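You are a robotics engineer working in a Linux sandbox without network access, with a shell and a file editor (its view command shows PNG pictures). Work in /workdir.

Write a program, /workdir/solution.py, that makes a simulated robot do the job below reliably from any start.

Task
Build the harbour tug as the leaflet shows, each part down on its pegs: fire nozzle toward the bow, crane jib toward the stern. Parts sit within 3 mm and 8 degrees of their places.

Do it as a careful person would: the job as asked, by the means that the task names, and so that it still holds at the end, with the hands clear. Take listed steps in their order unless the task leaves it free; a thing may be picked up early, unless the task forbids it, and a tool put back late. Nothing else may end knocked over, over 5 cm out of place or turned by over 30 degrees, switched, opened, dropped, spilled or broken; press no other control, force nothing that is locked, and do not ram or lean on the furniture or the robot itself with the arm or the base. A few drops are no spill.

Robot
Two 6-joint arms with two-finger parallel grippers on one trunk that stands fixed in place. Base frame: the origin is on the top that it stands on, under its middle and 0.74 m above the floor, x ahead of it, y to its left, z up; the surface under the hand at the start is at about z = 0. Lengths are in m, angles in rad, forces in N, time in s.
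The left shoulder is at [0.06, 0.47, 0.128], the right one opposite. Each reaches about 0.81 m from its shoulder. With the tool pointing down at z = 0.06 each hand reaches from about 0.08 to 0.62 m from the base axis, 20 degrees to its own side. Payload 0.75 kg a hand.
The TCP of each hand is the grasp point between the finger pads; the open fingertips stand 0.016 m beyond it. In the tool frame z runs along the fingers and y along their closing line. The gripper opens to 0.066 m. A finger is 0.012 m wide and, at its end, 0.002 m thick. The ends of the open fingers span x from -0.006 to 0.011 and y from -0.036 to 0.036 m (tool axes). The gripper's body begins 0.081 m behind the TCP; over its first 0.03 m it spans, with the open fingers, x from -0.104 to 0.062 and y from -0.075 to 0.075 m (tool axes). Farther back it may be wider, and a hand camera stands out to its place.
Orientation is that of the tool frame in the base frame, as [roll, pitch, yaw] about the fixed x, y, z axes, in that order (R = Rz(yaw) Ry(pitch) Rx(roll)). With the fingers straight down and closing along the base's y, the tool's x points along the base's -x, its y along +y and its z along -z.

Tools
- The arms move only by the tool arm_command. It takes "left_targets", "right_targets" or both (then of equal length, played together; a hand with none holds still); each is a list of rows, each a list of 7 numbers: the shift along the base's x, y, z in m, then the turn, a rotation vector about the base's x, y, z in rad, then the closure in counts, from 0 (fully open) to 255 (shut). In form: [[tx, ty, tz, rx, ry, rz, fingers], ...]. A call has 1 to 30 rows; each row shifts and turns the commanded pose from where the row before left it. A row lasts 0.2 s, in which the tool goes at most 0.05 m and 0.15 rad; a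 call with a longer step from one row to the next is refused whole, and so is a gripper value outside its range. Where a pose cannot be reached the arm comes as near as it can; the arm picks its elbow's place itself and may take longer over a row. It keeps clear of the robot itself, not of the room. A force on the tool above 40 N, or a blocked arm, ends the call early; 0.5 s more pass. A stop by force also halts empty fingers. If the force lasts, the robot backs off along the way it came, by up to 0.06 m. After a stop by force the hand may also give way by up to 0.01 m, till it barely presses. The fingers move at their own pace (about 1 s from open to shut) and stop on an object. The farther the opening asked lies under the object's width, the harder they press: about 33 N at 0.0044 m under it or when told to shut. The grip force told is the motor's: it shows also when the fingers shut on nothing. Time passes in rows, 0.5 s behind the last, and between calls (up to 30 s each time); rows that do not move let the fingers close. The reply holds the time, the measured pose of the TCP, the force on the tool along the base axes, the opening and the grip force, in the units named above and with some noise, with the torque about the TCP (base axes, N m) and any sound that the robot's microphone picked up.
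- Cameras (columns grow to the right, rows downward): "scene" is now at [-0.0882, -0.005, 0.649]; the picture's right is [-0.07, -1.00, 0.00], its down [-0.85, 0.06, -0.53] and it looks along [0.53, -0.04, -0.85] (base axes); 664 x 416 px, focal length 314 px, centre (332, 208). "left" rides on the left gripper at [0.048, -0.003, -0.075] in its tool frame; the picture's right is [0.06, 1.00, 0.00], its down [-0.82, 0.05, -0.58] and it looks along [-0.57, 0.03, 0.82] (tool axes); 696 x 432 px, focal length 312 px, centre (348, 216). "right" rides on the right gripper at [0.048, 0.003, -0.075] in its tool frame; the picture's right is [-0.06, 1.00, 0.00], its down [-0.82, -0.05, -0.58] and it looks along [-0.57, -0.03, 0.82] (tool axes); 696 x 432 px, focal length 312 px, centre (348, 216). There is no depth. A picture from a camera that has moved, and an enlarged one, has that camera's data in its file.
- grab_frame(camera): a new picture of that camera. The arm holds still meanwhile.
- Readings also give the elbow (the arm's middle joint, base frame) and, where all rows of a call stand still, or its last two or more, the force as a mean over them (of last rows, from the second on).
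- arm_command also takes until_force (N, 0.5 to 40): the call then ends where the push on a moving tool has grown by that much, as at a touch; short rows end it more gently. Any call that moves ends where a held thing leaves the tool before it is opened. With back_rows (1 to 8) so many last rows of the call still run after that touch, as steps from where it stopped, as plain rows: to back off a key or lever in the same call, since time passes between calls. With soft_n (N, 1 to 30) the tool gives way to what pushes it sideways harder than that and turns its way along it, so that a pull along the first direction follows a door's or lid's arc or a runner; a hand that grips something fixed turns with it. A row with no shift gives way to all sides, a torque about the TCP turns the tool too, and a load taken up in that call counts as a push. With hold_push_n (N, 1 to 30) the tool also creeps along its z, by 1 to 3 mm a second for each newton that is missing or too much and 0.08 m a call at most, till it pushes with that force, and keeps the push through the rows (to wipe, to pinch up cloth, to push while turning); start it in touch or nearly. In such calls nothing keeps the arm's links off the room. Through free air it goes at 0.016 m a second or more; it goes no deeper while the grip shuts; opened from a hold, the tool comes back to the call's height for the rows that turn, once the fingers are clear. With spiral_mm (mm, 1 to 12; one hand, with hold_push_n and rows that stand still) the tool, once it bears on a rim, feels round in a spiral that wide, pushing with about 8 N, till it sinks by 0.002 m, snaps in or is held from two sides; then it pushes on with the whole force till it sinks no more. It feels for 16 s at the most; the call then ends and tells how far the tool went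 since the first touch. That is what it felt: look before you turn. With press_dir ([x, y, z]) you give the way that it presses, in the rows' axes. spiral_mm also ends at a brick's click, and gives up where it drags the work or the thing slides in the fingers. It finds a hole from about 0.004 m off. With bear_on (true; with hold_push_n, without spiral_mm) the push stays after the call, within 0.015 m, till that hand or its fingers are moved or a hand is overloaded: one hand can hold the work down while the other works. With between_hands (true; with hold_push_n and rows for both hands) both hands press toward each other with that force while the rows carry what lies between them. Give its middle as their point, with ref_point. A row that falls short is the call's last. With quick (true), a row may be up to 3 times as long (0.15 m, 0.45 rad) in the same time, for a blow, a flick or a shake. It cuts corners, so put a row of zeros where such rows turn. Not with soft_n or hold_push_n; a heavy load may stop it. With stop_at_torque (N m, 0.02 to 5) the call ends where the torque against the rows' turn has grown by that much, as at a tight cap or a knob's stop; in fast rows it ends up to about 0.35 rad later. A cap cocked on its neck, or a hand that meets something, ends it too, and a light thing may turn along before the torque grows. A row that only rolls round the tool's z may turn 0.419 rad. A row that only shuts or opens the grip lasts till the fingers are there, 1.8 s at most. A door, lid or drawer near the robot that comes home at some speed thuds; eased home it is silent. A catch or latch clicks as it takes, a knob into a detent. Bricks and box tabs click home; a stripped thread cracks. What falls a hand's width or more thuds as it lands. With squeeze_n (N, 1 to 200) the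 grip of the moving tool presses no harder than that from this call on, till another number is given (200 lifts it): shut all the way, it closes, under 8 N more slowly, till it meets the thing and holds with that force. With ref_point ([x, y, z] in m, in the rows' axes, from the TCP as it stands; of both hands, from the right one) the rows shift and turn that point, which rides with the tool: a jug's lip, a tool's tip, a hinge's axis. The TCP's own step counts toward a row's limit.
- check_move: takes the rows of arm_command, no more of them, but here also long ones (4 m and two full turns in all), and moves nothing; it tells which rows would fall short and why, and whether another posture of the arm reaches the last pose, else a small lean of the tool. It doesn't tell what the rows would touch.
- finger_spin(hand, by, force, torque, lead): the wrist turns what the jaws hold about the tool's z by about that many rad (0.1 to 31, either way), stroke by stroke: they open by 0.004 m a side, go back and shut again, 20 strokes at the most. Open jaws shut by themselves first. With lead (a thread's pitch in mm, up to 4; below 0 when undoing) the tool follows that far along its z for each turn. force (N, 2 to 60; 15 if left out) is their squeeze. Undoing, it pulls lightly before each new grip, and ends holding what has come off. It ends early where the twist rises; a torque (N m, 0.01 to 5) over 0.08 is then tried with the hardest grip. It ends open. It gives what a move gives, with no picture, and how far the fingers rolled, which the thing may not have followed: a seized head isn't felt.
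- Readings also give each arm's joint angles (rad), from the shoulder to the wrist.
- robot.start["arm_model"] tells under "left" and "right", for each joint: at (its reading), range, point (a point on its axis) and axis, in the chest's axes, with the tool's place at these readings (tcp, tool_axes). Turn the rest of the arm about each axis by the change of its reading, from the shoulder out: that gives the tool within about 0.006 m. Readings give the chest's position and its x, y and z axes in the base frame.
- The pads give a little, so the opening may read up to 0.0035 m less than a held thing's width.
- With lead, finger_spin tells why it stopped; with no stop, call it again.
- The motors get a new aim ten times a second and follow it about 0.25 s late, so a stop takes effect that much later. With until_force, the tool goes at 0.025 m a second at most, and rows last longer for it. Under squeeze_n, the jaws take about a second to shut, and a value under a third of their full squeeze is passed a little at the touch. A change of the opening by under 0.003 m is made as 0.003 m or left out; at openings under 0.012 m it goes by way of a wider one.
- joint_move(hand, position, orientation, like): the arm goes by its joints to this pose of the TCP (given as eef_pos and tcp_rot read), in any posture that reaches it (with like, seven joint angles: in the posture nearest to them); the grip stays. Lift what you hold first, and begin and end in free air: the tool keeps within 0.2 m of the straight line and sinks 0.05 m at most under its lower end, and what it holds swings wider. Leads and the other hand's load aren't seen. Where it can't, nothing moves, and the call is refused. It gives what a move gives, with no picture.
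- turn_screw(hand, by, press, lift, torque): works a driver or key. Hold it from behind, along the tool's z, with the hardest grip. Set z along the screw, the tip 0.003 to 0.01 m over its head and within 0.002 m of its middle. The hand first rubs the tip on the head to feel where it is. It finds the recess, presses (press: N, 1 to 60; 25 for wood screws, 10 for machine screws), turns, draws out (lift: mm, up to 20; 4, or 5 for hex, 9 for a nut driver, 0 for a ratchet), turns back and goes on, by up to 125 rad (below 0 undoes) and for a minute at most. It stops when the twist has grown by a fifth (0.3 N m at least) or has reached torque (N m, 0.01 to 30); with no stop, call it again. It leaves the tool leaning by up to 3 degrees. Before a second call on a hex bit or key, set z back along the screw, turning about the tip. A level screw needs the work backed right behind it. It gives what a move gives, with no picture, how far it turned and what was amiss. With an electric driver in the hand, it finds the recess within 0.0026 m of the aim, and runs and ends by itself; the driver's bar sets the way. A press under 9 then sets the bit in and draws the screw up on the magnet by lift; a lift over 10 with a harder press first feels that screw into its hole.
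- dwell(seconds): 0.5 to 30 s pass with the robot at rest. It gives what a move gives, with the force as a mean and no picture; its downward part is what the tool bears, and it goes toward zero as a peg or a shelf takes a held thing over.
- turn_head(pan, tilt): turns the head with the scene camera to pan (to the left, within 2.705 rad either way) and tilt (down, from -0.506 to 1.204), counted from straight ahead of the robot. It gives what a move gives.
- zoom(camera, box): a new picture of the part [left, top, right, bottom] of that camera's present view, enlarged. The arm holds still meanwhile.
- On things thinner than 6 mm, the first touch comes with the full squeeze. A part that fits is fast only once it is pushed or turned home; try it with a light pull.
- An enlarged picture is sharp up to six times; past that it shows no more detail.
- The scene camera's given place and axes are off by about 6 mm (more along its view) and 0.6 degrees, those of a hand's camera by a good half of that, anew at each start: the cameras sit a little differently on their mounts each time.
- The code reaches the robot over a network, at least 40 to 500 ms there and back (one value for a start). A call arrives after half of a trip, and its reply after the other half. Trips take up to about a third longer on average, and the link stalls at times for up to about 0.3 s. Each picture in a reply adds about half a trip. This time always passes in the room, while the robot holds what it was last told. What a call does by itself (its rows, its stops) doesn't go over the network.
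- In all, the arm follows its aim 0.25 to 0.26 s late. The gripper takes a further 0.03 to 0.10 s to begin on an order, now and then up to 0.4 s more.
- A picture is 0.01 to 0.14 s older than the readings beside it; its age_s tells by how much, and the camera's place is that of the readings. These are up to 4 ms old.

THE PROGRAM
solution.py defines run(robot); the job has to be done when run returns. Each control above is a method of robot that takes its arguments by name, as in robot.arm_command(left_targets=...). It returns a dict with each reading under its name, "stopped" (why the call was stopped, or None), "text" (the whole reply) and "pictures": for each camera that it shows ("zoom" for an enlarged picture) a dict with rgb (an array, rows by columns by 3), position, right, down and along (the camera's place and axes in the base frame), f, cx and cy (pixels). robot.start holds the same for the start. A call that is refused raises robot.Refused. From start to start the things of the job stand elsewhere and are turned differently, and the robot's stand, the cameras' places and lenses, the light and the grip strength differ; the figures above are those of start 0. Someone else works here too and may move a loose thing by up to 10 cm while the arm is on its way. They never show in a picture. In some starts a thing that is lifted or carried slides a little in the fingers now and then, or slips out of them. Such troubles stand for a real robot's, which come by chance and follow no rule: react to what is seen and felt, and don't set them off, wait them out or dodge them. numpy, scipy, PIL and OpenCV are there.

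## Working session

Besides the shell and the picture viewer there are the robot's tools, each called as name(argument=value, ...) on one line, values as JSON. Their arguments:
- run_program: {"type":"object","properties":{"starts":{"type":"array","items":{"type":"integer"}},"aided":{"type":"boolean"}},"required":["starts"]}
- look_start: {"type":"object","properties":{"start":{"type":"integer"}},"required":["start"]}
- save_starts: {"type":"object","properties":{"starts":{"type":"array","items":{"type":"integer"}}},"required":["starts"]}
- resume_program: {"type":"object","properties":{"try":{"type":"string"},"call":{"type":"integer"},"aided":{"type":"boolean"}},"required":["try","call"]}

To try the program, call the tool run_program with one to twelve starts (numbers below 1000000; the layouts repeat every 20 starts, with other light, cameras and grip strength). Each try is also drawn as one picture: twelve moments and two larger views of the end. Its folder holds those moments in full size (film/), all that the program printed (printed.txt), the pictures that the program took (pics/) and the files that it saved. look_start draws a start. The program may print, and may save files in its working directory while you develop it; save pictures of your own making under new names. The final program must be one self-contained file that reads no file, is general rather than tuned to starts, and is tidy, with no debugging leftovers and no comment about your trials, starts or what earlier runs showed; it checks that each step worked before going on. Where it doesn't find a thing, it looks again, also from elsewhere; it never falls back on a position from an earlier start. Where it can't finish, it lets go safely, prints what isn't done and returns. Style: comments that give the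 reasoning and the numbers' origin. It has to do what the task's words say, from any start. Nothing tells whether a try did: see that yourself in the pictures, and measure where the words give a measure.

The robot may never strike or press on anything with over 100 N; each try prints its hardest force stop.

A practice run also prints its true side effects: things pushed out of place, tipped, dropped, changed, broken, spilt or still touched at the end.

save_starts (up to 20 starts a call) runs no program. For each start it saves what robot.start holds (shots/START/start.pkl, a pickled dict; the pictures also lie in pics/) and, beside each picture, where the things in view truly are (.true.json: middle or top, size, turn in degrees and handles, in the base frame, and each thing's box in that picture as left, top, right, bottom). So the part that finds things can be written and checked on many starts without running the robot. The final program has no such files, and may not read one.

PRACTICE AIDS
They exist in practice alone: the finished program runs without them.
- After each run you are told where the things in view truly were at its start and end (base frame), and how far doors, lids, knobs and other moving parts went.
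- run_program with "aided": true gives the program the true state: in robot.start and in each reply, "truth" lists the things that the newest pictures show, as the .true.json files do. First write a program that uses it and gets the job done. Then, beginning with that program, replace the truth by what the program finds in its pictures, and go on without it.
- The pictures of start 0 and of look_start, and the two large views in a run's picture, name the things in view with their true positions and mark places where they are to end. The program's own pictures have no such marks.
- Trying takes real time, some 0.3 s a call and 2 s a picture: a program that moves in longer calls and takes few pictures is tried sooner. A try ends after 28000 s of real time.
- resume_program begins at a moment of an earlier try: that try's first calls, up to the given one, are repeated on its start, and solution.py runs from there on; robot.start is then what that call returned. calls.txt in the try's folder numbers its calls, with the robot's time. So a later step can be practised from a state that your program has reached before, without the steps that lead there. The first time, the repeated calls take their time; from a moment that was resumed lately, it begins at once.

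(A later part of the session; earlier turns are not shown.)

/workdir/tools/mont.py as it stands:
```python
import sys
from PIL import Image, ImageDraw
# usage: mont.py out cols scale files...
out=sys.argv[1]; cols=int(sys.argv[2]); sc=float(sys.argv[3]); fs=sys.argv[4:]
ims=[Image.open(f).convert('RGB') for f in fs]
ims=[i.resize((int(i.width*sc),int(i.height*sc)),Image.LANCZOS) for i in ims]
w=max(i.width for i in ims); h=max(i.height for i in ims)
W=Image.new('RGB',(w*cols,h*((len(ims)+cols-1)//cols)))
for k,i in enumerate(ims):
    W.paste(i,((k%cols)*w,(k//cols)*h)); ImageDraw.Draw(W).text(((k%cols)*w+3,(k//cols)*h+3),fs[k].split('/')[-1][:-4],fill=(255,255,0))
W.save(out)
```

```bash
cd /workdir; cat src/60_look.py
```

```text
# --------------------------------------------------------------------------
# Looking: for the hull, for loose parts, and at what a hand is doing.
# --------------------------------------------------------------------------

class Lookout:
    PANS = (0.3, -0.45)    # between them, the head sees the whole table
    SURE = 0.5             # the least quality of a fit that is believed

    def __init__(self, room, head):
        self.room, self.gauge, self.head = room, room.gauge, head

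    def covers(self, eye, things):
        """What a camera has before it, as (shape, pose in its frame)."""
        return eye.covers() + [(shape, inverse(eye.camera) @ T) for shape, T, *_ in things]

    def tug(self, eye, pictures, things=()):
        """Fits the tug to pictures, a wide one first, and lets the gauge learn. Gives its pose."""
        shape, covers = self.room.tug(), self.covers(eye, things)
        for _ in range(2):
            expected = guess, doubt, _ = self.gauge.expect(eye)
            start, reach = guess, 2.5 * math.sqrt(np.trace(doubt[:3, :3]))
            if reach > 3:
                swing = math.ceil(2.5 * math.sqrt(doubt[5, 5]) / DEG)
                poses = [guess @ upright(0, 0, 0, yaw * DEG) for yaw in range(-swing, swing + 1)]
                starts = [T for _, T, _ in slide(shape, pictures[0], poses, min(reach, 60), 1.0, covers)[:3]]
                # From one start, a fit may catch the rail but the wrong sides of the pegs.
                start = max((Fit(shape, pictures[:1], guess, doubt, covers, T, rough)
                             for T in [guess, *starts] for rough in (2, 6)), key=lambda fit: fit.quality).T
            fit = Fit(shape, pictures, guess, doubt, covers, start)
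            miss = untwist(inverse(guess) @ fit.T)
            #D note('   tug', eye.name, 'q', fit.quality, 'reach', reach, 'maha', miss @ np.linalg.solve(doubt, miss), tw(inverse(guess) @ fit.T))
            # A fit that is seven standard deviations off has caught on something else.
            if fit.quality > 0.55 and miss @ np.linalg.solve(doubt, miss) < 7 ** 2:
                self.gauge.learn(expected, fit)
                return eye.camera @ fit.T
            self.gauge.loosen(8, 3)
        raise Mishap(f"the {eye.name} camera doesn't find the tug")

    def find_hull(self):
        """Finds the hull anew with the head."""
        for arm in self.room.arms:
            self.room.park(arm)
        for pan in (-0.1, *self.PANS):
            self.head.turn(pan)
            hull, score = scan_for_hull(self.head.wide, self.head.camera)
            #D note('scan hull', score, tw(hull))
            if score > 0.3:
                self.gauge.place[:] = *hull[:3, 3], yaw_of(hull)
                self.gauge.loosen(8, 3)
                with contextlib.suppress(Mishap):
                    self.tug(self.head, [self.head.wide, self.head.zoom(carry(hull, HULL.corners))])
                    return
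        raise Mishap("the hull is not to be seen")

    def calibrate(self, arm):
        """Looks at the hull from five postures that are as unlike as can be."""
        arm.grip(FULL_GAP)
        views = []
        for back, lean, roll, along in itertools.product((150, 80), (0, 25), (0, 1.4, -1.4, 2.6, -2.6), (0, -70, 70, -130, 130)):
            target = carry(self.gauge.hull, (along, 0, 0))
            heading = math.atan2(*(target - arm.shoulder)[1::-1])
            T = upright(*target, heading) @ twist((0, 0, 0, 0, -lean * DEG, 0)) @ upright(0, 0, back, roll) @ DOWN
            # As yet, the fingertips may be 25 mm from where they are read.
            if arm.strain(T) < 1 and self.room.clearance(arm, T, FULL_GAP) > 30:
                views.append(T)
        joints = np.array([arm.joints_for(T) for T in views]).reshape(-1, 6) * (2, 2, 2, 1, 1, 0.4)
        unlike, seen = np.full(len(views), math.inf), 0
        for _ in range(min(len(views), 9)):
            k = unlike.argmax()
            unlike = np.minimum(unlike, np.linalg.norm(joints - joints[k], axis=1))
            if seen < 5 and self.room.go(arm, views[k]):
                arm.knows_mount = arm.knows_mount or arm.find_fingers()
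                with contextlib.suppress(Mishap):
                    if arm.knows_mount:
                        self.tug(arm, [arm.shoot()])
                        seen += 1
        #D note('calibrated', arm.name, seen, len(views), arm.errors[:6] / DEG, arm.errors[6:9], arm.errors[9:] / DEG, tw(inverse(arm.lens) @ arm.mount))
        if seen < 3:
            raise Mishap(f"the {arm.name} hand gets too few views of the hull")

    def find_furniture(self):
        """Finds the leaflets and the wall; what isn't found keeps its cautious place."""
        for arm in self.room.arms:
            self.room.park(arm)
        cards = []
        for pan in self.PANS:
            self.head.turn(pan)
            cards += scan_for_cards(self.head.wide, self.head.camera)
        self.room.cards = self.room.cards if len(cards) < 2 else []
        for _, card in sorted(cards, key=lambda item: -item[0]):
            if all(abs(card[1, 3] - other[1, 3]) > 0.9 * CARD_WIDTH for other in self.room.cards):
                self.room.cards.append(card)
        y, score = scan_for_wall(self.head.wide, self.head.camera)
        if score > 0.6:
            self.room.wall = y
        #D note('cards', [(round(s, 2), T[:2, 3].round()) for s, T in cards], 'wall', y, score)

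    def missing(self):
        """The names of the parts that are yet to be built in and whose place isn't known."""
        wanted = collections.Counter(step.name for step in LEAFLET if step not in self.room.built)
        return list(wanted - collections.Counter(part.name for part in self.room.loose))

    def in_view(self, eye, camera, points):
        """Which points a camera at this pose would see well, with a part's room round them."""
        seen = carry(inverse(camera), points)
        things = self.room.fixtures() + [thing for arm in self.room.arms if arm is not eye for thing in arm.body()]
        shown = eye.wide.inside(eye.wide.project(seen), 25) & (np.linalg.norm(seen, axis=1) < eye.RANGE)
        covers = eye.covers() + [(shape, inverse(camera) @ T) for shape, T, *_ in things]
        shown[shown] = ~hidden_by(covers, seen[shown], 6)
        return shown

    def survey(self, eye, cells, unseen):
        """Searches the unseen cells that a camera has in view, and marks them as seen."""
        shown = self.in_view(eye, eye.camera, cells) & (unseen > 0)
        if not shown.any():
            return
        points = (cells[shown, None] + grid((-40, 0, 40), (-40, 0, 40), 0)).reshape(-1, 3)
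        things = self.room.fixtures() + [thing for arm in self.room.arms if arm is not eye for thing in arm.body()]
        picture = eye.mosaic(points, eye.TIMES)
        survey = Survey(picture, eye.camera, self.covers(eye, things))
        wanted = collections.Counter(step.name for step in LEAFLET if step not in self.room.built)
        found = [Part(sighting.name, sighting.pose) for sighting in survey.parts(wanted)]
        #D note('survey', eye.name, int(shown.sum()), [(p.name, p.pose[:2, 3].round()) for p in found])
        # A part that shows in a new place is most likely one that no longer shows in its old one.
        known = sorted(self.room.loose, key=lambda part: self.in_view(eye, eye.camera, part.pose[None, :3, 3])[0])
        self.room.loose = []
        for part in found + known:
            if wanted[part.name] and all(np.linalg.norm((part.pose - other.pose)[:3, 3]) > 12 for other in self.room.loose):
                wanted[part.name] -= 1
                self.room.loose.append(part)
        # Where something shows that wasn't made out, a closer look is worth more.
        unseen[shown] *= np.where(survey.unexplained(cells[shown]), 3 if eye is self.head else 0.2, 0)

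    def search(self, near=None):
        """Looks for the missing parts: with the head, then with the hands where it can't see."""
        room = self.room
        cells = grid(*(range(low + 20, high, 20) for low, high in zip(*TABLE)), 10)
        cells = cells[cells[:, 1] > room.wall]
        # Someone may have moved a part by 100 mm; a dropped one may roll on.
        for radius in (math.inf,) if near is None else (150, math.inf):
            unseen = 1.0 * (np.linalg.norm((cells - (0 if near is None else near))[:, :2], axis=1) < radius)
            for arm in room.arms:
                if radius < math.inf and not arm.parked_at(arm.tool):
                    self.survey(arm, cells, unseen)
            for pan in self.PANS:
                if self.missing():
                    for arm in room.arms:
                        room.park(arm)
                    self.head.turn(pan)
                    self.survey(self.head, cells, unseen)
            views = self.vantages(cells) if self.missing() else []
            for _ in range(12):
                if not self.missing():
                    return
                arm, T, shown = view = max(views, key=lambda view: unseen @ view[2])
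                #D note('next view', arm.name, tw(T), float(unseen @ shown), self.missing())
                if unseen @ shown < 1:
                    break
                views = [other for other in views if other is not view]
                if room.go(arm, T, FULL_GAP):
                    self.survey(arm, cells, unseen)

    def vantages(self, cells):
        """Poses from which a hand may search, as (arm, pose, the cells that it would see)."""
        views = []
        for arm, heading, reach, roll in itertools.product(self.room.arms, range(-125, 126, 25), (200, 340, 480), (0, 1.4, -1.4, 2.8)):
            T = upright(*arm.shoulder[:2], 0, heading * DEG) @ upright(reach, 0, 210, roll) @ DOWN
            if arm.reaches(T) and self.room.clearance(arm, T, FULL_GAP) > 22:
                views.append((arm, T, self.in_view(arm, T @ arm.mount, cells)))
        return views

    def loose_part(self, arm, part):
        """Measures a part from close by, and its neighbours. Says whether it is there."""
        wide = arm.shoot()
        zoom = arm.zoom(carry(part.pose, SHAPES[part.name].corners[:, None] + grid((-12, 12), (-12, 12), 0)).reshape(-1, 3), 1)
        for thing in [other for other in self.room.loose if np.linalg.norm((other.pose - part.pose)[:3, 3]) < 130]:
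            guess = inverse(arm.camera) @ thing.pose
            fit = locate(SHAPES[thing.name], zoom if thing is part else wide,
                         [guess @ upright(0, 0, 0, yaw * DEG) for yaw in (0, -3, 3, -6, 6)],
                         spread((8, 8, 2.5), (0.8, 0.8, 10)), 12, self.covers(arm, self.room.things(thing)))
            #D note('   part' if thing is part else '    other', thing.name, 'q', fit.quality, tw(inverse(guess) @ fit.T), 'z', (arm.camera @ fit.T)[2, 3])
            if fit.quality > self.SURE:
                thing.pose = arm.camera @ fit.T
            elif thing is part:
                return False
        return True

    def load(self, arm, picture=None):
        """Measures how a part sits in the fingers, where it may have slid, swung or turned."""
        shape, held = SHAPES[arm.load.name], arm.load.pose
        if arm.gap < 5:
            raise Mishap(f"the {arm.load.name} has slipped out of the fingers")
        picture = picture or arm.zoom(carry(arm.tool @ held, shape.corners), 1.5)
        view, pads = inverse(arm.mount), pose((TIP_X, 0, TIP_REACH - 4))
        into_part = adjoint(inverse(held) @ pads)
        # It is looked for where it was, and farther off only if it fits worse there than it did.
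        fits = []
        for reach, swings, yaws, doubt in (
                (1, [0], [0], spread((0.7, 0.4, 0.7), (0.8, 1.5, 1))),
                (12, [0, -6, 6, -12, 12, -20, 20, -30, 30], [0], spread((5, 0.5, 5), (1.5, 15, 2))),
                (8, [0, -9, 9], sorted(range(-54, 55, 6), key=abs), spread((5, 2, 5), 20))):
            poses = [view @ pads @ twist((0, 0, 0, 0, swing * DEG, 0)) @ inverse(pads) @ held @ upright(0, 0, 0, yaw * DEG)
                     for swing in swings for yaw in yaws]
            fit = locate(shape, picture, poses, into_part @ doubt @ into_part.T, reach, arm.covers(loaded=False))
            #D note('   load q', fit.quality, tw(inverse(pads) @ arm.mount @ fit.T @ inverse(held) @ pads))
            fits.append(fit)
            if fit.quality > max(self.SURE, arm.load_quality - 0.08):
                break
        fit = max(fits, key=lambda fit: fit.quality)
        if fit.quality < self.SURE:
            raise Mishap(f"the {arm.load.name} is not to be seen in the fingers")
        arm.load.pose, arm.load_quality = arm.mount @ fit.T, fit.quality

    def built_part(self, eye, picture, name, T, doubt):
        """The fit of a part of the tug that is expected at a pose (true frame)."""
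        others = [thing for thing in self.room.fixtures()[2:] if np.linalg.norm((thing[1] - T)[:3, 3]) > 4]
        return Fit(SHAPES[name], [picture], inverse(eye.camera) @ T, doubt, self.covers(eye, others))
```

```bash
cd /workdir; cat src/70_build.py; cat dev/drive.py; cat dev/devlog.py
```

```text
# --------------------------------------------------------------------------
# Building.
# --------------------------------------------------------------------------

class Builder:
    TRIES = 10    # at a step, before it is given up

    def __init__(self, robot):
        self.arms = [Arm(robot, side) for side in ("left", "right")]
        head = Head(robot)
        self.gauge = Gauge(*self.arms, head)
        self.room = Room(self.gauge, self.arms)
        self.planner, self.look = Planner(self.room), Lookout(self.room, head)
        self.lost_near, self.refused = None, robot.Refused

    def prepare(self):
        """Finds the hull, gauges both arms on it and finds everything else."""
        for arm in self.arms:
            arm.anchor()
        self.look.find_hull()
        for arm in self.arms:
            self.look.calibrate(arm)
        self.look.find_hull()
        self.look.find_furniture()
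        self.look.search()
        #D keep('room', hull=self.gauge.hull, cards=self.room.cards, wall=self.room.wall, loose=[(p.name, p.pose) for p in self.room.loose], state=self.gauge.state.copy())
        #D note('missing', self.look.missing())

    def advance(self, step):
        """Brings a step's part onto its pegs, or to a place from where that can be done."""
        if not any(part.name == step.name for part in self.room.loose):
            self.look.search(self.lost_near)
        parts = [part for part in self.room.loose if part.name == step.name]
        if not parts:
            raise Impasse(f"the {step.name} is nowhere to be seen")
        finishes = self.planner.finishes(step)
        for pick in itertools.islice(self.planner.choices(parts, finishes), 40):
            arm, hold = pick.arm, pick.hold
            T = pick.part.pose @ pick.turn @ hold.tool
            if self.room.go(arm, T @ LOOK, min(FULL_GAP, hold.width + TO_TAKE), [T]):
                break
        else:
            raise Impasse(f"no hand can take the {step.name}")
        #D note('PICK', step.name, arm.name, 'cost', pick.cost, 'direct', pick.direct, 'width', hold.width, 'lean', tilt_of(hold.tool @ DOWN) / DEG, 'at', tw(pick.part.pose), 'q', arm.joints_for(T))
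        try:
            self.take(pick)
            if pick.direct:
                self.build_in(arm, step)
            else:
                self.set_down(arm, finishes)
        except Mishap:
            self.planner.blame(pick)
            raise

    def take(self, pick):
        """Grips a part that the hand is looking at, and lifts it."""
        arm, part, hold = pick.arm, pick.part, pick.hold
        part.pose = part.pose @ pick.turn
        self.lost_near = part.pose[:3, 3]
        if not self.look.loose_part(arm, part):
            self.room.loose.remove(part)
            raise Mishap(f"the {part.name} is no longer there")
        T = part.pose @ hold.tool
        if self.room.clearance(arm, T, arm.gap, but=part) < -0.5:
            raise Mishap(f"there is no room to grip the {part.name}")
        arm.move(T @ pose((0, 0, -24)), pace=15)
        # Each move misses by 1 to 2 mm, and the next makes up for what is steady in that.
        for _ in range(4):
            arm.move(raised(T, 0.5), pace=10)
            miss = np.linalg.norm((arm.tool - raised(T, 0.5))[:3, 3])
            #D note('   pick miss', (arm.tool - raised(T, 0.5))[:3, 3])
            if miss < 2.5:
                break
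        if miss > 4:
            raise Mishap(f"the {arm.name} hand doesn't get down to the {part.name}")
        arm.grip(0)
        #D note('   grip gap', arm.gap, 'of', hold.width, tw(inverse(T) @ arm.tool))
        # The pads give by up to 3.5 mm.
        square = any(hold is other for other in holds(part.name))
        if not (hold.width - 4.5 if square else 8) < arm.gap < hold.width + 1:
            raise Mishap(f"the fingers haven't got the {part.name} by its sides")
        # The fingers centre and square the part; along them it stays where it stood.
        held = inverse(hold.tool)
        held[[0, 2], 3] = (inverse(arm.tool) @ part.pose)[[0, 2], 3]
        self.room.loose.remove(part)
        arm.load, arm.load_quality = Part(part.name, held), 0.7 if square else 1
        arm.move(raised(T, 25), pace=8)
        self.look.load(arm)

    def set_down(self, arm, finishes):
        """Stands the held part on the table, where a hand can take it to build it in."""
        name, hold = arm.load.name, Hold(inverse(arm.load.pose), arm.gap + 1, 0)
        for place in itertools.islice(self.planner.stopovers(arm, name, hold, finishes), 20):
            T = place @ hold.tool
            if self.room.go(arm, raised(T, 40), then=[T]):
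                break
        else:
            raise Impasse(f"there is no free place for the {name}")
        #D note('SET DOWN', name, tw(place))
        self.look.load(arm)
        T = place @ inverse(arm.load.pose)
        arm.move(raised(T, 8), pace=10)
        # The table's height is known to 3 mm, and the arm is soft.
        arm.move(raised(T, -3), pace=2.5, touch=True)
        place = arm.tool @ arm.load.pose
        #D note('   down at', tw(place))
        self.room.loose.append(Part(name, upright(*place[:2, 3], 0, yaw_of(place))))
        self.let_go(arm, TO_TAKE)
        arm.move(arm.eased(arm.tool @ LOOK, 0), pace=15)

    def let_go(self, arm, room):
        """Eases the push, opens the fingers by so much and draws them clear of the surface."""
        T = arm.tool
        arm.move(raised(T, 0.5), touch=True)
        arm.load = None
        arm.grip(min(arm.gap + 1 + room, FULL_GAP))
        arm.move(raised(T, 12), pace=6)

    def build_in(self, arm, step):
        """Carries the held part over its pegs, sets it on them and checks it there."""
        room = self.room
        for _, turn in self.planner.seatings(arm, step, inverse(arm.load.pose), arm.gap + 1):
            T = self.gauge.hull @ room.seat(step) @ turn @ inverse(arm.load.pose)
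            if room.go(arm, arm.eased(raised(T, HOVER + 22), 0), then=[raised(T, HOVER), T]):
                break
        else:
            raise Mishap(f"the {step.name} can't be set in as it is held")
        for _ in range(5):
            arm.move(raised(T, HOVER), pace=8)
            seat = self.aim(arm, step) @ turn
            #D note('   aim moved', tw(inverse(T) @ seat @ inverse(arm.load.pose)), 'q', arm.joints_for(T))
            T = seat @ inverse(arm.load.pose)
            if room.clearance(arm, T, arm.gap + TO_LEAVE) < -1.5 or not arm.reaches(T):
                raise Mishap(f"the {step.name} has shifted too far in the fingers")
            if self.push_home(arm, seat):
                break
        else:
            raise Mishap(f"the {step.name} doesn't go onto its pegs")
        self.let_go(arm, TO_LEAVE)
        arm.move(arm.eased(raised(arm.tool, HOVER), 0), pace=10)
        self.check(arm, step)

    def aim(self, arm, step):
        """Measures the held part and its seat in the same picture. Gives the seat (true frame)."""
        shape, seat = SHAPES[step.name], self.gauge.hull @ self.room.seat(step)
        wide = arm.shoot()
        zoom = arm.zoom(np.vstack([carry(arm.tool @ arm.load.pose, shape.corners), carry(seat, grid((-30, 30), (-30, 30), 0))]), 1.1)
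        self.look.load(arm, zoom)
        self.gauge.loosen(0.5, 0.2)
        hull = self.look.tug(arm, [wide, zoom])
        if step.support != "hull":
            # The support has 0.3 mm of play on its own pegs.
            support = hull @ self.room.built[STEP_OF[step.support]]
            fit = self.look.built_part(arm, zoom, step.support, support, spread(0.3, 0.5))
            #D note('   support q', fit.quality, fit.length, tw(inverse(support) @ arm.camera @ fit.T))
            if fit.quality > self.look.SURE:
                return arm.camera @ fit.T @ pose(step.place)
        return hull @ self.room.seat(step)

    def push_home(self, arm, seat):
        """Lowers the held part onto its pegs, and says whether it went all the way down.

        The pegs' bevels guide a part that is up to 1.5 mm off, and a move
        misses by about 1 mm. A part that lands on the pegs is tried again.
        """
        T = seat @ inverse(arm.load.pose)
        for _ in range(2):
            for height in (PEG_HEIGHT + 13, PEG_HEIGHT + 5):
                arm.move(raised(T, height), pace=5)
                #D note('   stage', height, tw(inverse(raised(seat, height)) @ arm.tool @ arm.load.pose))
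            # The arm gives by about 1 mm a newton, and a part needs up to 10 N.
            for depth, stuck in ((2, PEG_HEIGHT - 0.5), (3, PEG_HEIGHT - 2), (7, PEG_HEIGHT - 2), (12, 0)):
                arm.move(raised(T, -depth), pace=3, touch=True)
                height = (inverse(seat) @ arm.tool @ arm.load.pose)[2, 3]
                #D note('   pushed', depth, tw(inverse(seat) @ arm.tool @ arm.load.pose))
                if not 0.8 < height < stuck:
                    break
            if height < 2:
                # It may have slid up the fingers instead of down the pegs.
                self.look.load(arm)
                #D note('   seen', tw(inverse(seat) @ arm.tool @ arm.load.pose))
                return (inverse(seat) @ arm.tool @ arm.load.pose)[2, 3] < 2
        return False

    def check(self, arm, step):
        """Looks at a part that has been let go, and notes it as built if it sits in its place."""
        shape, seat = SHAPES[step.name], self.room.seat(step)
        wide = arm.shoot()
        zoom = arm.zoom(carry(self.gauge.hull @ seat, shape.corners), 1.8)
        self.gauge.loosen(0.5, 0.2)
        hull = self.look.tug(arm, [wide, zoom], [(shape, self.gauge.hull @ seat)])
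        fit = self.look.built_part(arm, zoom, step.name, hull @ seat, spread((0.7, 0.7, 2), (1.5, 1.5, 3)))
        off = untwist(inverse(hull @ seat) @ arm.camera @ fit.T)
        #D note('CHECK', step.name, 'q', fit.quality, tw(inverse(hull @ seat) @ arm.camera @ fit.T))
        if fit.quality < self.look.SURE or np.linalg.norm(off[:3]) > 2 or np.linalg.norm(off[3:]) > 6 * DEG:
            self.lost_near = (hull @ seat)[:3, 3]
            raise Mishap(f"the {step.name} doesn't sit in its place")
        self.room.built[step] = seat @ upright(*off[:2].clip(-0.3, 0.3), 0, 0 if step.name == "capstan" else off[5])

    def recover(self):
        """Frees both hands after a mishap."""
        for arm in self.arms:
            if arm.parked_at(arm.tool) and not arm.adrift and not arm.load:
                continue
            arm.grip(0 if arm.load else min(FULL_GAP, arm.gap + TO_TAKE))
            if arm.load and arm.gap < 5:
                self.lost_near, arm.load = arm.tool[:3, 3], None
                #D note('LOST near', self.lost_near)
            arm.move(arm.eased(raised(arm.tool, 35), 0), pace=8)
            if arm.adrift:
                arm.anchor()
            if arm.load:
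                step = next(step for step in LEAFLET if step not in self.room.built)
                self.set_down(arm, self.planner.finishes(step))

    def persist(self, action, done):
        """Repeats an action till it has done its work, tidying up after each mishap."""
        upset, impasses = False, 0
        for _ in range(self.TRIES):
            try:
                if upset:
                    self.recover()
                upset = False
                action()
            except (Mishap, self.refused) as mishap:
                #D note('MISHAP', mishap)
                print(f"Setback: {mishap}.")
                upset, impasses = True, impasses + isinstance(mishap, Impasse)
            if done() or impasses == 2:
                break
        return done()

    def build(self):
        self.prepare()
        for step in LEAFLET:
            if not self.persist(lambda: self.advance(step), lambda: step in self.room.built):
                break
        for arm in self.arms:
            self.room.park(arm)


def run(robot):
    builder = Builder(robot)
    builder.build()
    left = [step.name for step in LEAFLET if step not in builder.room.built]
    print("Not built in: " + ", ".join(left) + "." if left else "The tug is built.")
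"""development entry: logs every call and note"""
import sys,time,traceback,pickle; sys.path[:0]=['/workdir','/workdir/dev']
import devlog
from base import Rec
import importlib.util, shutil, os
def load():
    shutil.copy('/workdir/tug.py','tug_used.txt')
    import tug; return tug
def run(robot0,what=None):
    import cv2,resource; cv2.setNumThreads(1)
    tug=load(); robot=Rec(robot0); devlog.S.robot=robot; devlog.S.f=open('notes.txt','w'); devlog.S.kept=[]; t=time.time()
    try: (what or tug.run)(robot)
    except Exception: devlog.note(traceback.format_exc()); print(traceback.format_exc()[-600:])
    finally: robot.save(); pickle.dump(devlog.S.kept,open('kept.pkl','wb')); devlog.note('real',time.time()-t,'cpu',time.process_time(),'MB',resource.getrusage(0).ru_maxrss/1e3); print('calls',robot.n,'real %.0f'%(time.time()-t))
import numpy as np, math, time, pickle
from scipy.spatial.transform import Rotation
np.set_printoptions(suppress=True,precision=2,linewidth=200)
class S: f=None; robot=None; t0=time.time(); kept=[]
def tw(T): return np.r_[T[:3,3],Rotation.from_matrix(T[:3,:3]).as_rotvec()*180/math.pi]
def note(*a):
    if S.f is None: return
    print('%4d'%(S.robot.n if S.robot else 0),*[('%.2f'%x if isinstance(x,(float,np.floating)) else x) for x in a],file=S.f,flush=True)
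def keep(kind,**kw):
    if S.robot: S.kept.append(dict(kind=kind,n=S.robot.n,**kw))
```

```bash
cd /workdir; ls runs | tail -12; cat dev/slips.py dev/pics.py dev/mock.py; cat dev/base.py; cat py
```

```text
015_start20
016_start20
017_start20
018_start20
019_start40
019_start41
019_start42
019_start43
019_start44
019_start45
019_start46
019_start47
import sys,re,glob,numpy as np
for f in sorted(glob.glob(f'/workdir/runs/{sys.argv[1]}*/notes.txt')):
    name=None; first=False
    for l in open(f):
        if 'PICK' in l: name=l.split('PICK')[1].split('cost')[0].strip(); first=True; lean=re.search(r'lean (\S+)',l)[1]
        m=re.match(r'\s*(\d+)\s+load q (\S+) \[(.*)\]',l)
        if m:
            v=np.array(m[3].split(),float)
            if float(m[2])<0.55 or np.abs(v[:3]).max()>(2.2 if first else 0.9) or np.abs(v[3:]).max()>3: print(f.split('/')[-2],m[1],name,lean,'first' if first else '',m[2],v)
            first=False
        if 'MISHAP' in l or 'LOST' in l: print(f.split('/')[-2],l.strip()[:130])
"""pics.py out cols scale run:n run:n ... : montage of the pictures of these calls"""
from fitmodel import *
import subprocess,functools
get=functools.lru_cache(None)(load_log)
fs=[]
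for a in sys.argv[4:]:
    r,n=a.split(':'); L=get(r if '_' in r else '%s_start%s'%(sorted(glob.glob(f'/workdir/runs/*_start{r}'))[-1].split('/')[-1][:3],r))
    for k in n.split(','):
        lo,_,hi=k.partition('-'); fs+=[e['file'] for e in L[int(lo):int(hi or lo)+1] if 'file' in e]
subprocess.run([sys.executable,'/workdir/tools/mont.py']+sys.argv[1:4]+fs)
"""planner test without the simulator: exact kinematics, true poses"""
import sys,json,glob,pickle,time; sys.path[:0]=['/workdir','/workdir/dev']
import devlog, tug
from tug import *
V=np.load('/workdir/dev/selfcol.npy')
def cyl(X,R,H):
    a=np.hypot(X[...,0],X[...,1])-R; b=X[...,2]-H
    return np.hypot(a.clip(min=0),b.clip(min=0))+np.minimum(np.maximum(a,b),0)
def meets(arm,T):
    S=V[2:].reshape(-1,4); X=carry(T,S[:,:3]); Y=X-(*arm.shoulder[:2],0)
    return (np.minimum(cyl(Y,*V[:2]),cyl(Y,102,8))-S[:,3]).min()<2
class Bot:
    class Refused(Exception): pass
    def __init__(s): s.start=pickle.load(open('/workdir/shots/0/start.pkl','rb')); s.n=0; s.asked=0
def send(a,aims,rest=2):
    a.robot.n+=1; a.gap=np.interp(-a.closure,-np.array(a.CLOSURES),a.GAPS)
    if a.closure==255: a.gap=a.robot.width-0.7
def follow(a,steps,touch):
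    a.joints=steps[-1]; a.aim=a.forward(a.joints); send(a,[])
    if touch and a.load: 
        floor=a.robot.floor; h=(a.tool@a.load.pose)[2,3]
        if h<floor: a.joints=a.joints_for(raised(a.tool,floor-h))
def refusals(a,poses,gap):
    a.robot.asked+=1; st=a.steps(poses,35)
    return [len(st)-1-k for k,q in enumerate(st) if meets(a,a.forward(q)) or q[4]>2.199]
Arm.send,Arm.follow,Arm.refusals=send,follow,refusals
def layout(s):
    f=glob.glob(f'/workdir/rooms/{s}.pkl')
    if f: return pickle.load(open(f[0],'rb'))
    things={}
    for f in glob.glob(f'/workdir/shots/{s}/pics/*.true.json'):
        for t in json.load(open(f))['things']: things[(t['name'],round(t['centre'][0],2),round(t['centre'][1],2))]=t
    loose=[]
    for t in things.values():
        T=upright(*np.array(t['centre'][:2])*1000,0,t['yaw']*DEG)
        if t['name']=='tug hull': hull=raised(T,66)
        elif t['name'] in SHAPES: loose.append((t['name'],T@pose(-SHAPES[t['name']].middle*(1,1,0))))
    x=max(492,max(T[0,3] for _,T in loose if abs(T[1,3])<450)+30)
    return dict(hull=hull,loose=loose,cards=[upright(x,y,0) for y in (-285,210)],wall=min(-600,min(T[1,3] for _,T in loose)-60))
def make(room):
    bot=Bot(); devlog.S.robot=bot; b=Builder(bot); b.gauge.place[:]=*room['hull'][:3,3],yaw_of(room['hull'])
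    b.room.cards,b.room.wall=room['cards'],room['wall']; b.room.loose=[Part(n,T.copy()) for n,T in room['loose']]
    for a in b.arms: a.joints=a.joints_for(a.rest); a.aim=a.rest; a.adrift=False
    b.look.loose_part=lambda arm,part:True; b.look.load=lambda *a:None
    def search(near): raise Impasse('search')
    b.look.search=search
    take,sd=b.take,b.set_down
    def take2(pick):
        bot.width=pick.hold.width; bot.picks.append(pick); take(pick)
    def sd2(*a): bot.floor=0; sd(*a)
    def aim(arm,step): seat=b.gauge.hull@b.room.seat(step); bot.floor=seat[2,3]; return seat
    def check(arm,step): b.room.built[step]=b.room.seat(step)
    b.take,b.set_down,b.aim,b.check=take2,sd2,aim,check; bot.picks=[]
    return bot,b
def test(s,room):
    bot,b=make(room); t=time.process_time(); out=[]
    for step in LEAFLET:
        if not any(p.name==step.name for p in b.room.loose): b.room.built[step]=b.room.seat(step); continue
        n=len(bot.picks); ok=b.persist(lambda:b.advance(step),lambda:step in b.room.built)
        P=bot.picks[n:]
        if not ok: out.append('FAILED '+step.name+str([p.pose[:2,3].round() for p in b.room.loose if p.name==step.name])); b.room.built[step]=b.room.seat(step); b.room.loose.remove(next(p for p in b.room.loose if p.name==step.name)) if any(p.name==step.name for p in b.room.loose) else 0; [setattr(a,'load',None) for a in b.arms]
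        elif len(P)>1 or P[0].cost>3: out.append(step.name+':'+'>'.join('%s%.1f%s'%(p.arm.name[0],p.cost,'' if any(p.hold is h for h in holds(step.name)) else '*') for p in P))
    print(s,'cpu %.0f moves %d asks %d'%(time.process_time()-t,bot.n,bot.asked),'; '.join(out),flush=True)
if __name__=='__main__':
    if '-v' in sys.argv: devlog.S.f=sys.stdout
    for s in [int(a) for a in sys.argv[1:] if a!='-v']: test(s,layout(s))
import numpy as np, pickle, json, time
from scipy.spatial.transform import Rotation as Rot
def Rz(a): return Rot.from_euler('z',a).as_matrix()
DOWN=np.diag([-1.,1,-1])
def proj(p,P):
    d=np.atleast_2d(P)-p['position']; z=d@p['along']
    return np.stack([p['cx']+p['f']*(d@p['right'])/z, p['cy']+p['f']*(d@p['down'])/z],-1)
def ground(p,u,v,z=0):
    d=p['along']+p['right']*(u-p['cx'])/p['f']+p['down']*(v-p['cy'])/p['f']
    return p['position']+d*(z-p['position'][2])/d[2]
class Rec:
    """records every call"""
    def __init__(s,robot):
        s.r=robot; s.log=[]; s.n=0; s.start=robot.start; s.Refused=robot.Refused; s.tag=None
        s.log.append(dict(n=0,name='start',kw={},res=s.strip(robot.start)))
    def strip(s,r):
        o={k:v for k,v in r.items() if k!='pictures'}
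        o['pictures']={c:{k:v for k,v in p.items() if k!='rgb'} for c,p in r.get('pictures',{}).items()}
        return o
    def __getattr__(s,name):
        f=getattr(s.r,name)
        def g(**kw):
            s.n+=1; t0=time.time()
            try: r=f(**kw)
            except s.Refused as e:
                s.log.append(dict(n=s.n,name=name,kw=kw,res=None,err=str(e),tag=s.tag)); raise
            s.log.append(dict(n=s.n,name=name,kw=kw,res=s.strip(r),tag=s.tag,t0=t0,t1=time.time())); return r
        return g
    def save(s): pickle.dump(s.log,open('log.pkl','wb'))
def zoom_at(robot,cam,p,P,k):
    h,w=p['rgb'].shape[:2]; u,v=proj(p,P)[0]; a,b=w/k/2,h/k/2
    u=np.clip(u,a,w-a); v=np.clip(v,b,h-b)
    return robot.zoom(camera=cam,box=[float(u-a),float(v-b),float(u+a),float(v+b)])
def jm(robot,hand,P,R,like=None):
    kw={} if like is None else dict(like=like)
    return robot.joint_move(hand=hand,position=[float(x) for x in P],orientation=[float(x) for x in Rot.from_matrix(R).as_euler('xyz')],**kw)
#!/bin/bash
PYTHONPATH=$PYTHONPATH:/workdir:/workdir/dev OMP_NUM_THREADS=1 OPENBLAS_NUM_THREADS=1 exec python3 "$@"
```

```bash
cd /workdir; cat dev/fitmodel.py; cat dev/replay.py
```

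```text
"""offline: fit shape parameters (numbers marked ~) to many views"""
import sys,re,json,pickle,glob; sys.path[:0]=['/workdir','/workdir/dev']
from tug import *
import tug
from PIL import Image
def loadpic(f):
    f=f[:-4] if f.endswith('.png') else f
    p=json.load(open(f+'.json')); p['rgb']=np.array(Image.open(f+'.png').convert('RGB')); P=Picture(p); P.file=f; return P
NUM=re.compile(r'~(-?[0-9.]+)')
class Model:
    def __init__(s,text,solid=True,env=None):
        s.text=text; s.p=np.array([float(x) for x in NUM.findall(text)]); s.p0=s.p.copy(); s.solid=solid; s.env=env or {}
        c=itertools.count(); t=NUM.sub(lambda m:'_p[%d]'%next(c),text)
        body,_,defs=t.partition('@')
        s.code=compile(defs.strip()+'\n_out='+body.strip(),'m','exec')
    def shape(s,p=None,solid=None):
        g=dict(vars(tug)); g.update(s.env); g['_p']=s.p if p is None else p; exec(s.code,g); return Shape(g['_out'],None if (s.solid if solid is None else solid) else 0)
    def source(s,nd=2):
        c=itertools.count(); return NUM.sub(lambda m:'~%g'%round(s.p[next(c)],nd),s.text)
def read_models(f): return {l.split(':')[0]:l.split(':',1)[1].strip() for l in open(f) if l.strip()}
def coarse(shape,T,pic,reach,yaws=(0,),px=0.45,covers=()):
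    """search over image shifts and yaws"""
    c=carry(T,shape.middle); k=min(1,(c[2]/pic.f)/px)
    im=cv2.resize(cv2.GaussianBlur(pic.rgb,(0,0),0.7/k),None,fx=k,fy=k,interpolation=cv2.INTER_AREA)
    gx=cv2.Sobel(im,cv2.CV_32F,1,0)/8; gy=cv2.Sobel(im,cv2.CV_32F,0,1)/8; L=(im.mean(2)+40)**2
    A,B,C=(gx*gx).sum(2)/L,(gx*gy).sum(2)/L,(gy*gy).sum(2)/L
    R=int(reach/px); maps=[]
    for a in np.arange(12)*np.pi/12:
        cs,sn=np.cos(a),np.sin(a); g=np.sqrt((A*cs*cs+2*B*cs*sn+C*sn*sn).clip(0)); t=np.sqrt((A*sn*sn-2*B*cs*sn+C*cs*cs).clip(0))
        g=(g-t).clip(0)*3; maps.append(np.pad(g*g/(g*g+0.2**2),R+1))
    best=None
    for y in yaws:
        T1=T@upright(0,0,0,y); e=Edges(shape,T1,pic,max(1.0,shape.radius/25),covers)
        if len(e.points)<10: continue
        q=np.round((e.pixels+0.5)*k-0.5).astype(int); o=np.round(np.arctan2(e.out[:,1],e.out[:,0])/np.pi*12).astype(int)%12
        S=sum(maps[b][v+1:v+2*R+2,u+1:u+2*R+2] for (u,v),b in zip(q,o))/(len(q)+20)
        v,u=np.unravel_index(S.argmax(),S.shape)
        if best is None or S.max()>best[0]:
            r0=pic.ray(pic.project(c)); r1=pic.ray(pic.project(c)+(np.array([u,v])-R)/k)
            best=(S.max(),pose(turn=rotation(np.cross(unit(r0),unit(r1))))@T1,y)
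    return best
def bundle(M,views,sigmas=(0.8,0.6,0.4,0.3,0.2,0.15,0.1,0.1),free=True,psig=1.5,step=0.5,verbose=True,its=4):
    """views: dicts pics,T,T0,cov, covers"""
    n=len(M.p)
    for sg in sigmas:
        E=[]; cache={}
        def get(env):
            key=tuple(sorted(env.items()))
            if key not in cache:
                M.env.update(env); sh=M.shape()
                cache[key]=sh,(np.stack([(M.shape(M.p+1e-3*np.eye(n)[j],False).ends-sh.ends)/1e-3 for j in range(n)],-1) if free else None)
            return cache[key]
        for v in views:
            es=[]
            for pic in v['pics']:
                sh,D=get(getattr(pic,'env',{}))
                e=Edges(sh,v['T'],pic,step,getattr(pic,'covers',v.get('covers',())))
                if len(e.points)<10: continue
                sc=np.median(e.scale); e.sg=max(sg*sc,0.5); e.search(3*e.sg+1,min(max(0.6,e.sg*0.4),3)); e.p0=e.points.copy()
                if free: e.D=D[e.edge,0]*(1-e.share)[:,None,None]+D[e.edge,1]*e.share[:,None,None]
                es.append(e)
            E.append(es)
        dp=np.zeros(n)
        for it in range(its):
            Hp=np.eye(n)/psig**2; gp=-(M.p+dp-M.p0)/psig**2; keep=[]
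            for v,es in zip(views,E):
                I=np.linalg.inv(v['cov']); H=I.copy(); g=-I@untwist(inverse(v['T0'])@v['T']); B=np.zeros((6,n)); ws=[];rs=[]
                for e in es:
                    if free: e.points=e.p0+e.D@dp
                    r,w=e.match(v['T'],e.sg); J=e.slopes(v['T']); ws.append(w); rs.append(r/e.scale); w=w/e.sg**2*0.3
                    H+=J.T@(J*w[:,None]); g+=J.T@(w*r)
                    if free:
                        Jp=np.einsum('ij,ijk->ik',J[:,:3],e.D); Hp+=Jp.T@(Jp*w[:,None]); gp+=Jp.T@(w*r); B+=J.T@(Jp*w[:,None])
                Hi=np.linalg.inv(H); keep.append((Hi,g,B)); Hp-=B.T@Hi@B; gp-=B.T@Hi@g
                if ws: w=np.concatenate(ws); v['q']=w.mean(); v['rms']=np.sqrt((w*np.concatenate(rs)**2).sum()/(w.sum()+1e-9)); v['C']=Hi
                else: v['q']=0; v['rms']=0
            d=np.linalg.solve(Hp,gp) if free else np.zeros(n); dp+=d
            for v,(Hi,g,B) in zip(views,keep): v['T']=v['T']@twist(Hi@(g-B@d))
        M.p=M.p+dp
    if verbose: print('q',' '.join('%.2f'%v['q'] for v in views[:24]),'rms %.3f'%np.mean([v['rms'] for v in views]))
def overlay(shape,T,pic,size=None,covers=(),step=None,pad=1.15):
    im=pic.rgb.clip(0,255).astype(np.uint8); e=Edges(shape,T,pic,step or shape.radius/45,covers)
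    if size:
        q=pic.project(carry(T,shape.corners)); c=(q.min(0)+q.max(0))/2; k=size/((q.max(0)-q.min(0)).max()*pad); A=np.array([[k,0,size/2-k*c[0]],[0,k,size/2-k*c[1]]])
        im=cv2.warpAffine(im,A,(size,size),flags=cv2.INTER_CUBIC); px=e.pixels*k+A[:,2]
    else: px=e.pixels; im=im.copy()
    im=(255*(im/255.)**0.75).astype(np.uint8)
    for p,r in zip(px,e.rim):
        u,v=np.round(p).astype(int)
        if 0<=u<im.shape[1] and 0<=v<im.shape[0]: im[v,u]=(255,0,255) if r else (0,255,255)
    return im
def sheet(ims,cols,out):
    h=max(i.shape[0] for i in ims); w=max(i.shape[1] for i in ims); W=np.zeros((h*((len(ims)+cols-1)//cols),w*cols,3),np.uint8)
    for k,i in enumerate(ims): W[k//cols*h:k//cols*h+i.shape[0],k%cols*w:k%cols*w+i.shape[1]]=i
    Image.fromarray(W).save(out)
def load_log(run):
    """log entries, with 'file' for those that have a picture"""
    run=glob.glob(f'/workdir/runs/{run}*')[0]
    L=pickle.load(open(run+'/log.pkl','rb'))
    files=sorted([f for f in glob.glob(run+'/pics/*.png') if not f.split('/')[-1].startswith('000')],key=lambda f:int(f.split('/')[-1].split('_')[0]))
    E=[e for e in L[1:] if e['res'] and e['res']['pictures']]
    assert len(E)==len(files),(len(E),len(files))
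    for e,f in zip(E,files): e['file']=f
    return L
def tool_of(res,h): return pose(1000*np.array(res[h+'_eef_pos']),Rotation.from_euler('xyz',res[h+'_tcp_rot']).as_matrix())
"""a robot that gives back what a run's log holds"""
import sys; sys.path[:0]=['/workdir','/workdir/dev']
from fitmodel import *
import devlog
class End(Exception): pass
class Replay:
    class Refused(Exception): pass
    def __init__(s,run,upto=10**9,notes=True):
        s.L=load_log(run); s.n=0; s.upto=upto; d=glob.glob(f'/workdir/runs/{run}*')[0]; s.dir=d
        s.start=dict(s.L[0]['res']); s.start['pictures']={c:s.pic(f'{d}/pics/000_{c}.png',p) for c,p in s.start['pictures'].items()}
        devlog.S.robot=s; devlog.S.f=sys.stdout if notes else None
    def pic(s,f,p): return dict(p,rgb=np.array(Image.open(f).convert('RGB')))
    def __getattr__(s,name):
        def g(**kw):
            if s.n+1>=len(s.L) or s.n>=s.upto: raise End(s.n)
            s.n+=1; e=s.L[s.n]
            if e['name']!=name: raise End(f'call {s.n}: {name} instead of {e["name"]}')
            if e['res'] is None: raise s.Refused(e['err'])
            r=dict(e['res']); r['pictures']={c:s.pic(e['file'],p) for c,p in r['pictures'].items()}; return r
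        return g
def replay(run,upto,notes=False):
    r=Replay(run,upto,notes); b=Builder(r)
    try: b.build()
    except End as e: print('ended',e)
    return b
```

```bash
cd /workdir; awk '$1>=825 && $1<=900' runs/019_start42/notes.txt | cut -c1-190 | grep -v "other\|route"; echo ------; awk '$1>=815 && $1<=850' runs/019_start46/notes.txt | cut -c1-190| grep -v "other"
```

```text
 828 PICK life raft left cost 1.00 direct True width 26 lean 15.00 at [ 42.82 203.46   0.14   0.01  -0.1  125.56] q [-1.78  0.3   2.04  0.19  0.97  0.55]
 830    part life raft q 0.73 [ 0.38 -0.    0.14 -0.19 -0.04 -0.21] z 0.28
 832    pick miss [ 0.37 -0.23  0.06]
 833    grip gap 25.20 of 26 [ 0.83  0.16  0.14  0.09  0.33 -0.37]
 835    load q 0.79 [-0.62  0.04 -0.03 -0.09 -5.69  0.14]
 843    load q 0.81 [-0.24  0.   -0.18 -0.03 -2.83  0.  ]
 843    tug left q 0.73 reach 2.83 maha 3.19 [0.85 0.17 0.25 0.05 0.08 0.07]
 843    aim moved [-0.06  0.93  0.35  0.12  2.87 -0.06] q [-1.46  0.92  0.78  0.35  1.37  1.57]
 844    stage 20 [ 0.11 -0.28 -1.55 -0.09 -0.19 -0.09]
 845    stage 12 [-1.43 -0.11  1.2  -0.02  0.19 -0.15]
 846    pushed 2 [-1.33 -0.08  7.3  -0.75  0.51 -0.68]
 847    stage 20 [ 0.52 -0.53 -4.08  0.28 -0.48 -0.07]
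 848    stage 12 [-0.23  0.08  2.51 -0.03  0.24  0.  ]
 849    pushed 2 [-1.34  0.18  7.62 -0.84  0.67 -0.23]
 852    load q 0.80 [ 0.    0.01 -0.   -0.02 -0.14 -0.  ]
 852    tug left q 0.71 reach 2.63 maha 1.42 [ 0.02  0.21 -0.07  0.1   0.05 -0.03]
 852    aim moved [-0.11 -0.07  0.31 -0.01  0.19  0.02] q [-1.47  0.93  0.79  0.4   1.36  1.54]
 853    stage 20 [-0.04 -0.7  -2.61  0.05 -0.12  0.08]
 854    stage 12 [ 0.18 -0.45 -0.37  0.02 -0.12  0.42]
 855    pushed 2 [-1.26 -0.44  7.47 -0.72  0.51 -0.48]
 856    stage 20 [-0.02 -0.07 -5.42  0.18 -0.28 -0.14]
 857    stage 12 [ 0.05  0.19  1.08  0.16 -0.17 -0.08]
 858    pushed 2 [-0.6  -0.52  7.93 -0.95  0.39 -0.26]
 861    load q 0.81 [ 0.02  0.   -0.07  0.   -0.02  0.02]
 861    tug left q 0.72 reach 2.61 maha 1.77 [-0.08  0.05  0.04  0.05  0.13  0.05]
 861    aim moved [-0.12  0.1  -0.09  0.08 -0.02 -0.04] q [-1.47  0.93  0.79  0.4   1.36  1.54]
 862    stage 20 [-0.3  -0.38  3.09  0.12  0.43  0.17]
 863    stage 12 [ 1.22 -0.8  -1.68 -0.05 -0.05  0.34]
 864    pushed 2 [-0.09 -1.31  7.72 -0.43  0.39 -0.28]
 865    stage 20 [ 0.45 -0.06 -3.   -0.07 -0.22 -0.09]
 866    stage 12 [ 0.37  0.6  -1.61  0.03 -0.11 -0.26]
 867    pushed 2 [-0.99  1.5   6.72 -0.13  0.15 -0.04]
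 870    load q 0.81 [ 0.01 -0.01  0.01  0.02  0.01 -0.  ]
 870    tug left q 0.72 reach 2.60 maha 0.97 [ 0.19  0.18  0.13  0.06  0.06 -0.05]
 870    aim moved [ 0.07  0.36 -0.08 -0.09 -0.01  0.03] q [-1.47  0.93  0.79  0.4   1.37  1.54]
 871    stage 20 [ 0.9   0.04 -1.69  0.33 -0.1   0.2 ]
 872    stage 12 [ 1.06  0.27 -3.38  0.04 -0.43  0.03]
 873    pushed 2 [-0.64  0.08  7.43 -0.54  0.32 -0.32]
 874    stage 20 [-0.96  0.81  1.69  0.03  0.25 -0.35]
 875    stage 12 [ 1.13 -1.16 -2.58 -0.1  -0.23  0.34]
 876    pushed 2 [-0.61 -1.14  7.85 -0.66  0.31 -0.09]
 879    load q 0.81 [ 0.01  0.   -0.03  0.   -0.02  0.03]
 879    tug left q 0.72 reach 2.60 maha 0.92 [-0.25  0.34  0.15  0.08 -0.01 -0.05]
 879    aim moved [ 0.17 -0.25  0.07 -0.08  0.04 -0.02] q [-1.47  0.93  0.79  0.4   1.36  1.54]
 880    stage 20 [-0.82  0.21 -0.81  0.27 -0.19  0.16]
 881    stage 12 [ 0.73  0.13  0.81  0.25 -0.19 -0.03]
 882    pushed 2 [-1.29 -1.09  7.79 -0.64  0.59 -0.24]
 883    stage 20 [ 0.24  0.16 -3.85 -0.02 -0.26 -0.23]
 884    stage 12 [ 0.43 -0.1   0.03  0.19 -0.14  0.06]
 885    pushed 2 [-1.58 -0.38  7.64 -0.54  0.81 -0.4 ]
 885 MISHAP the life raft doesn't go onto its pegs
------
 820    tug right q 0.65 reach 2.76 maha 2.27 [ 0.03 -0.39 -0.3   0.01  0.06  0.02]
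 820 CHECK mast q 0.68 [ 1.01 -0.17  0.37  0.09 -0.07 -0.43]
 820    route right grade 0 height 212.79 pull 0
 824 PICK radar right cost 3.40 direct True width 14 lean 42.00 at [ 51.53 228.48  -0.08   0.02  -0.19  31.43] q [ 1.47  1.24  0.53  0.57  0.83 -0.88]
 826    part radar q 0.72 [ 2.19  0.29  1.05 -0.32 -0.1  -0.09] z 0.98
 828    pick miss [ 0.83 -2.7  -2.69]
 829    pick miss [ 1.04 -1.31 -2.9 ]
 830    pick miss [-1.97 -0.9  -2.75]
 831    pick miss [-0.64  1.59  6.77]
 831 MISHAP the right hand doesn't get down to the radar
 837    route right grade 0 height 94.01 pull 0
 841    route left grade 0 height 107.96 pull 0
 845 PICK radar left cost 4.28 direct False width 14 lean 0.00 at [ 53.24 229.86   0.98  -0.26  -0.38  31.33] q [-1.61  0.09  2.27  0.02  0.78  2.51]
 847    part radar q 0.70 [ 0.03 -0.58 -1.44 -0.27  0.21  0.17] z -0.45
 849    pick miss [ 0.62  1.73 -0.09]
 850    grip gap 13.20 of 14 [-1.4  -1.59 -0.22  0.06  0.01 -0.06]
```

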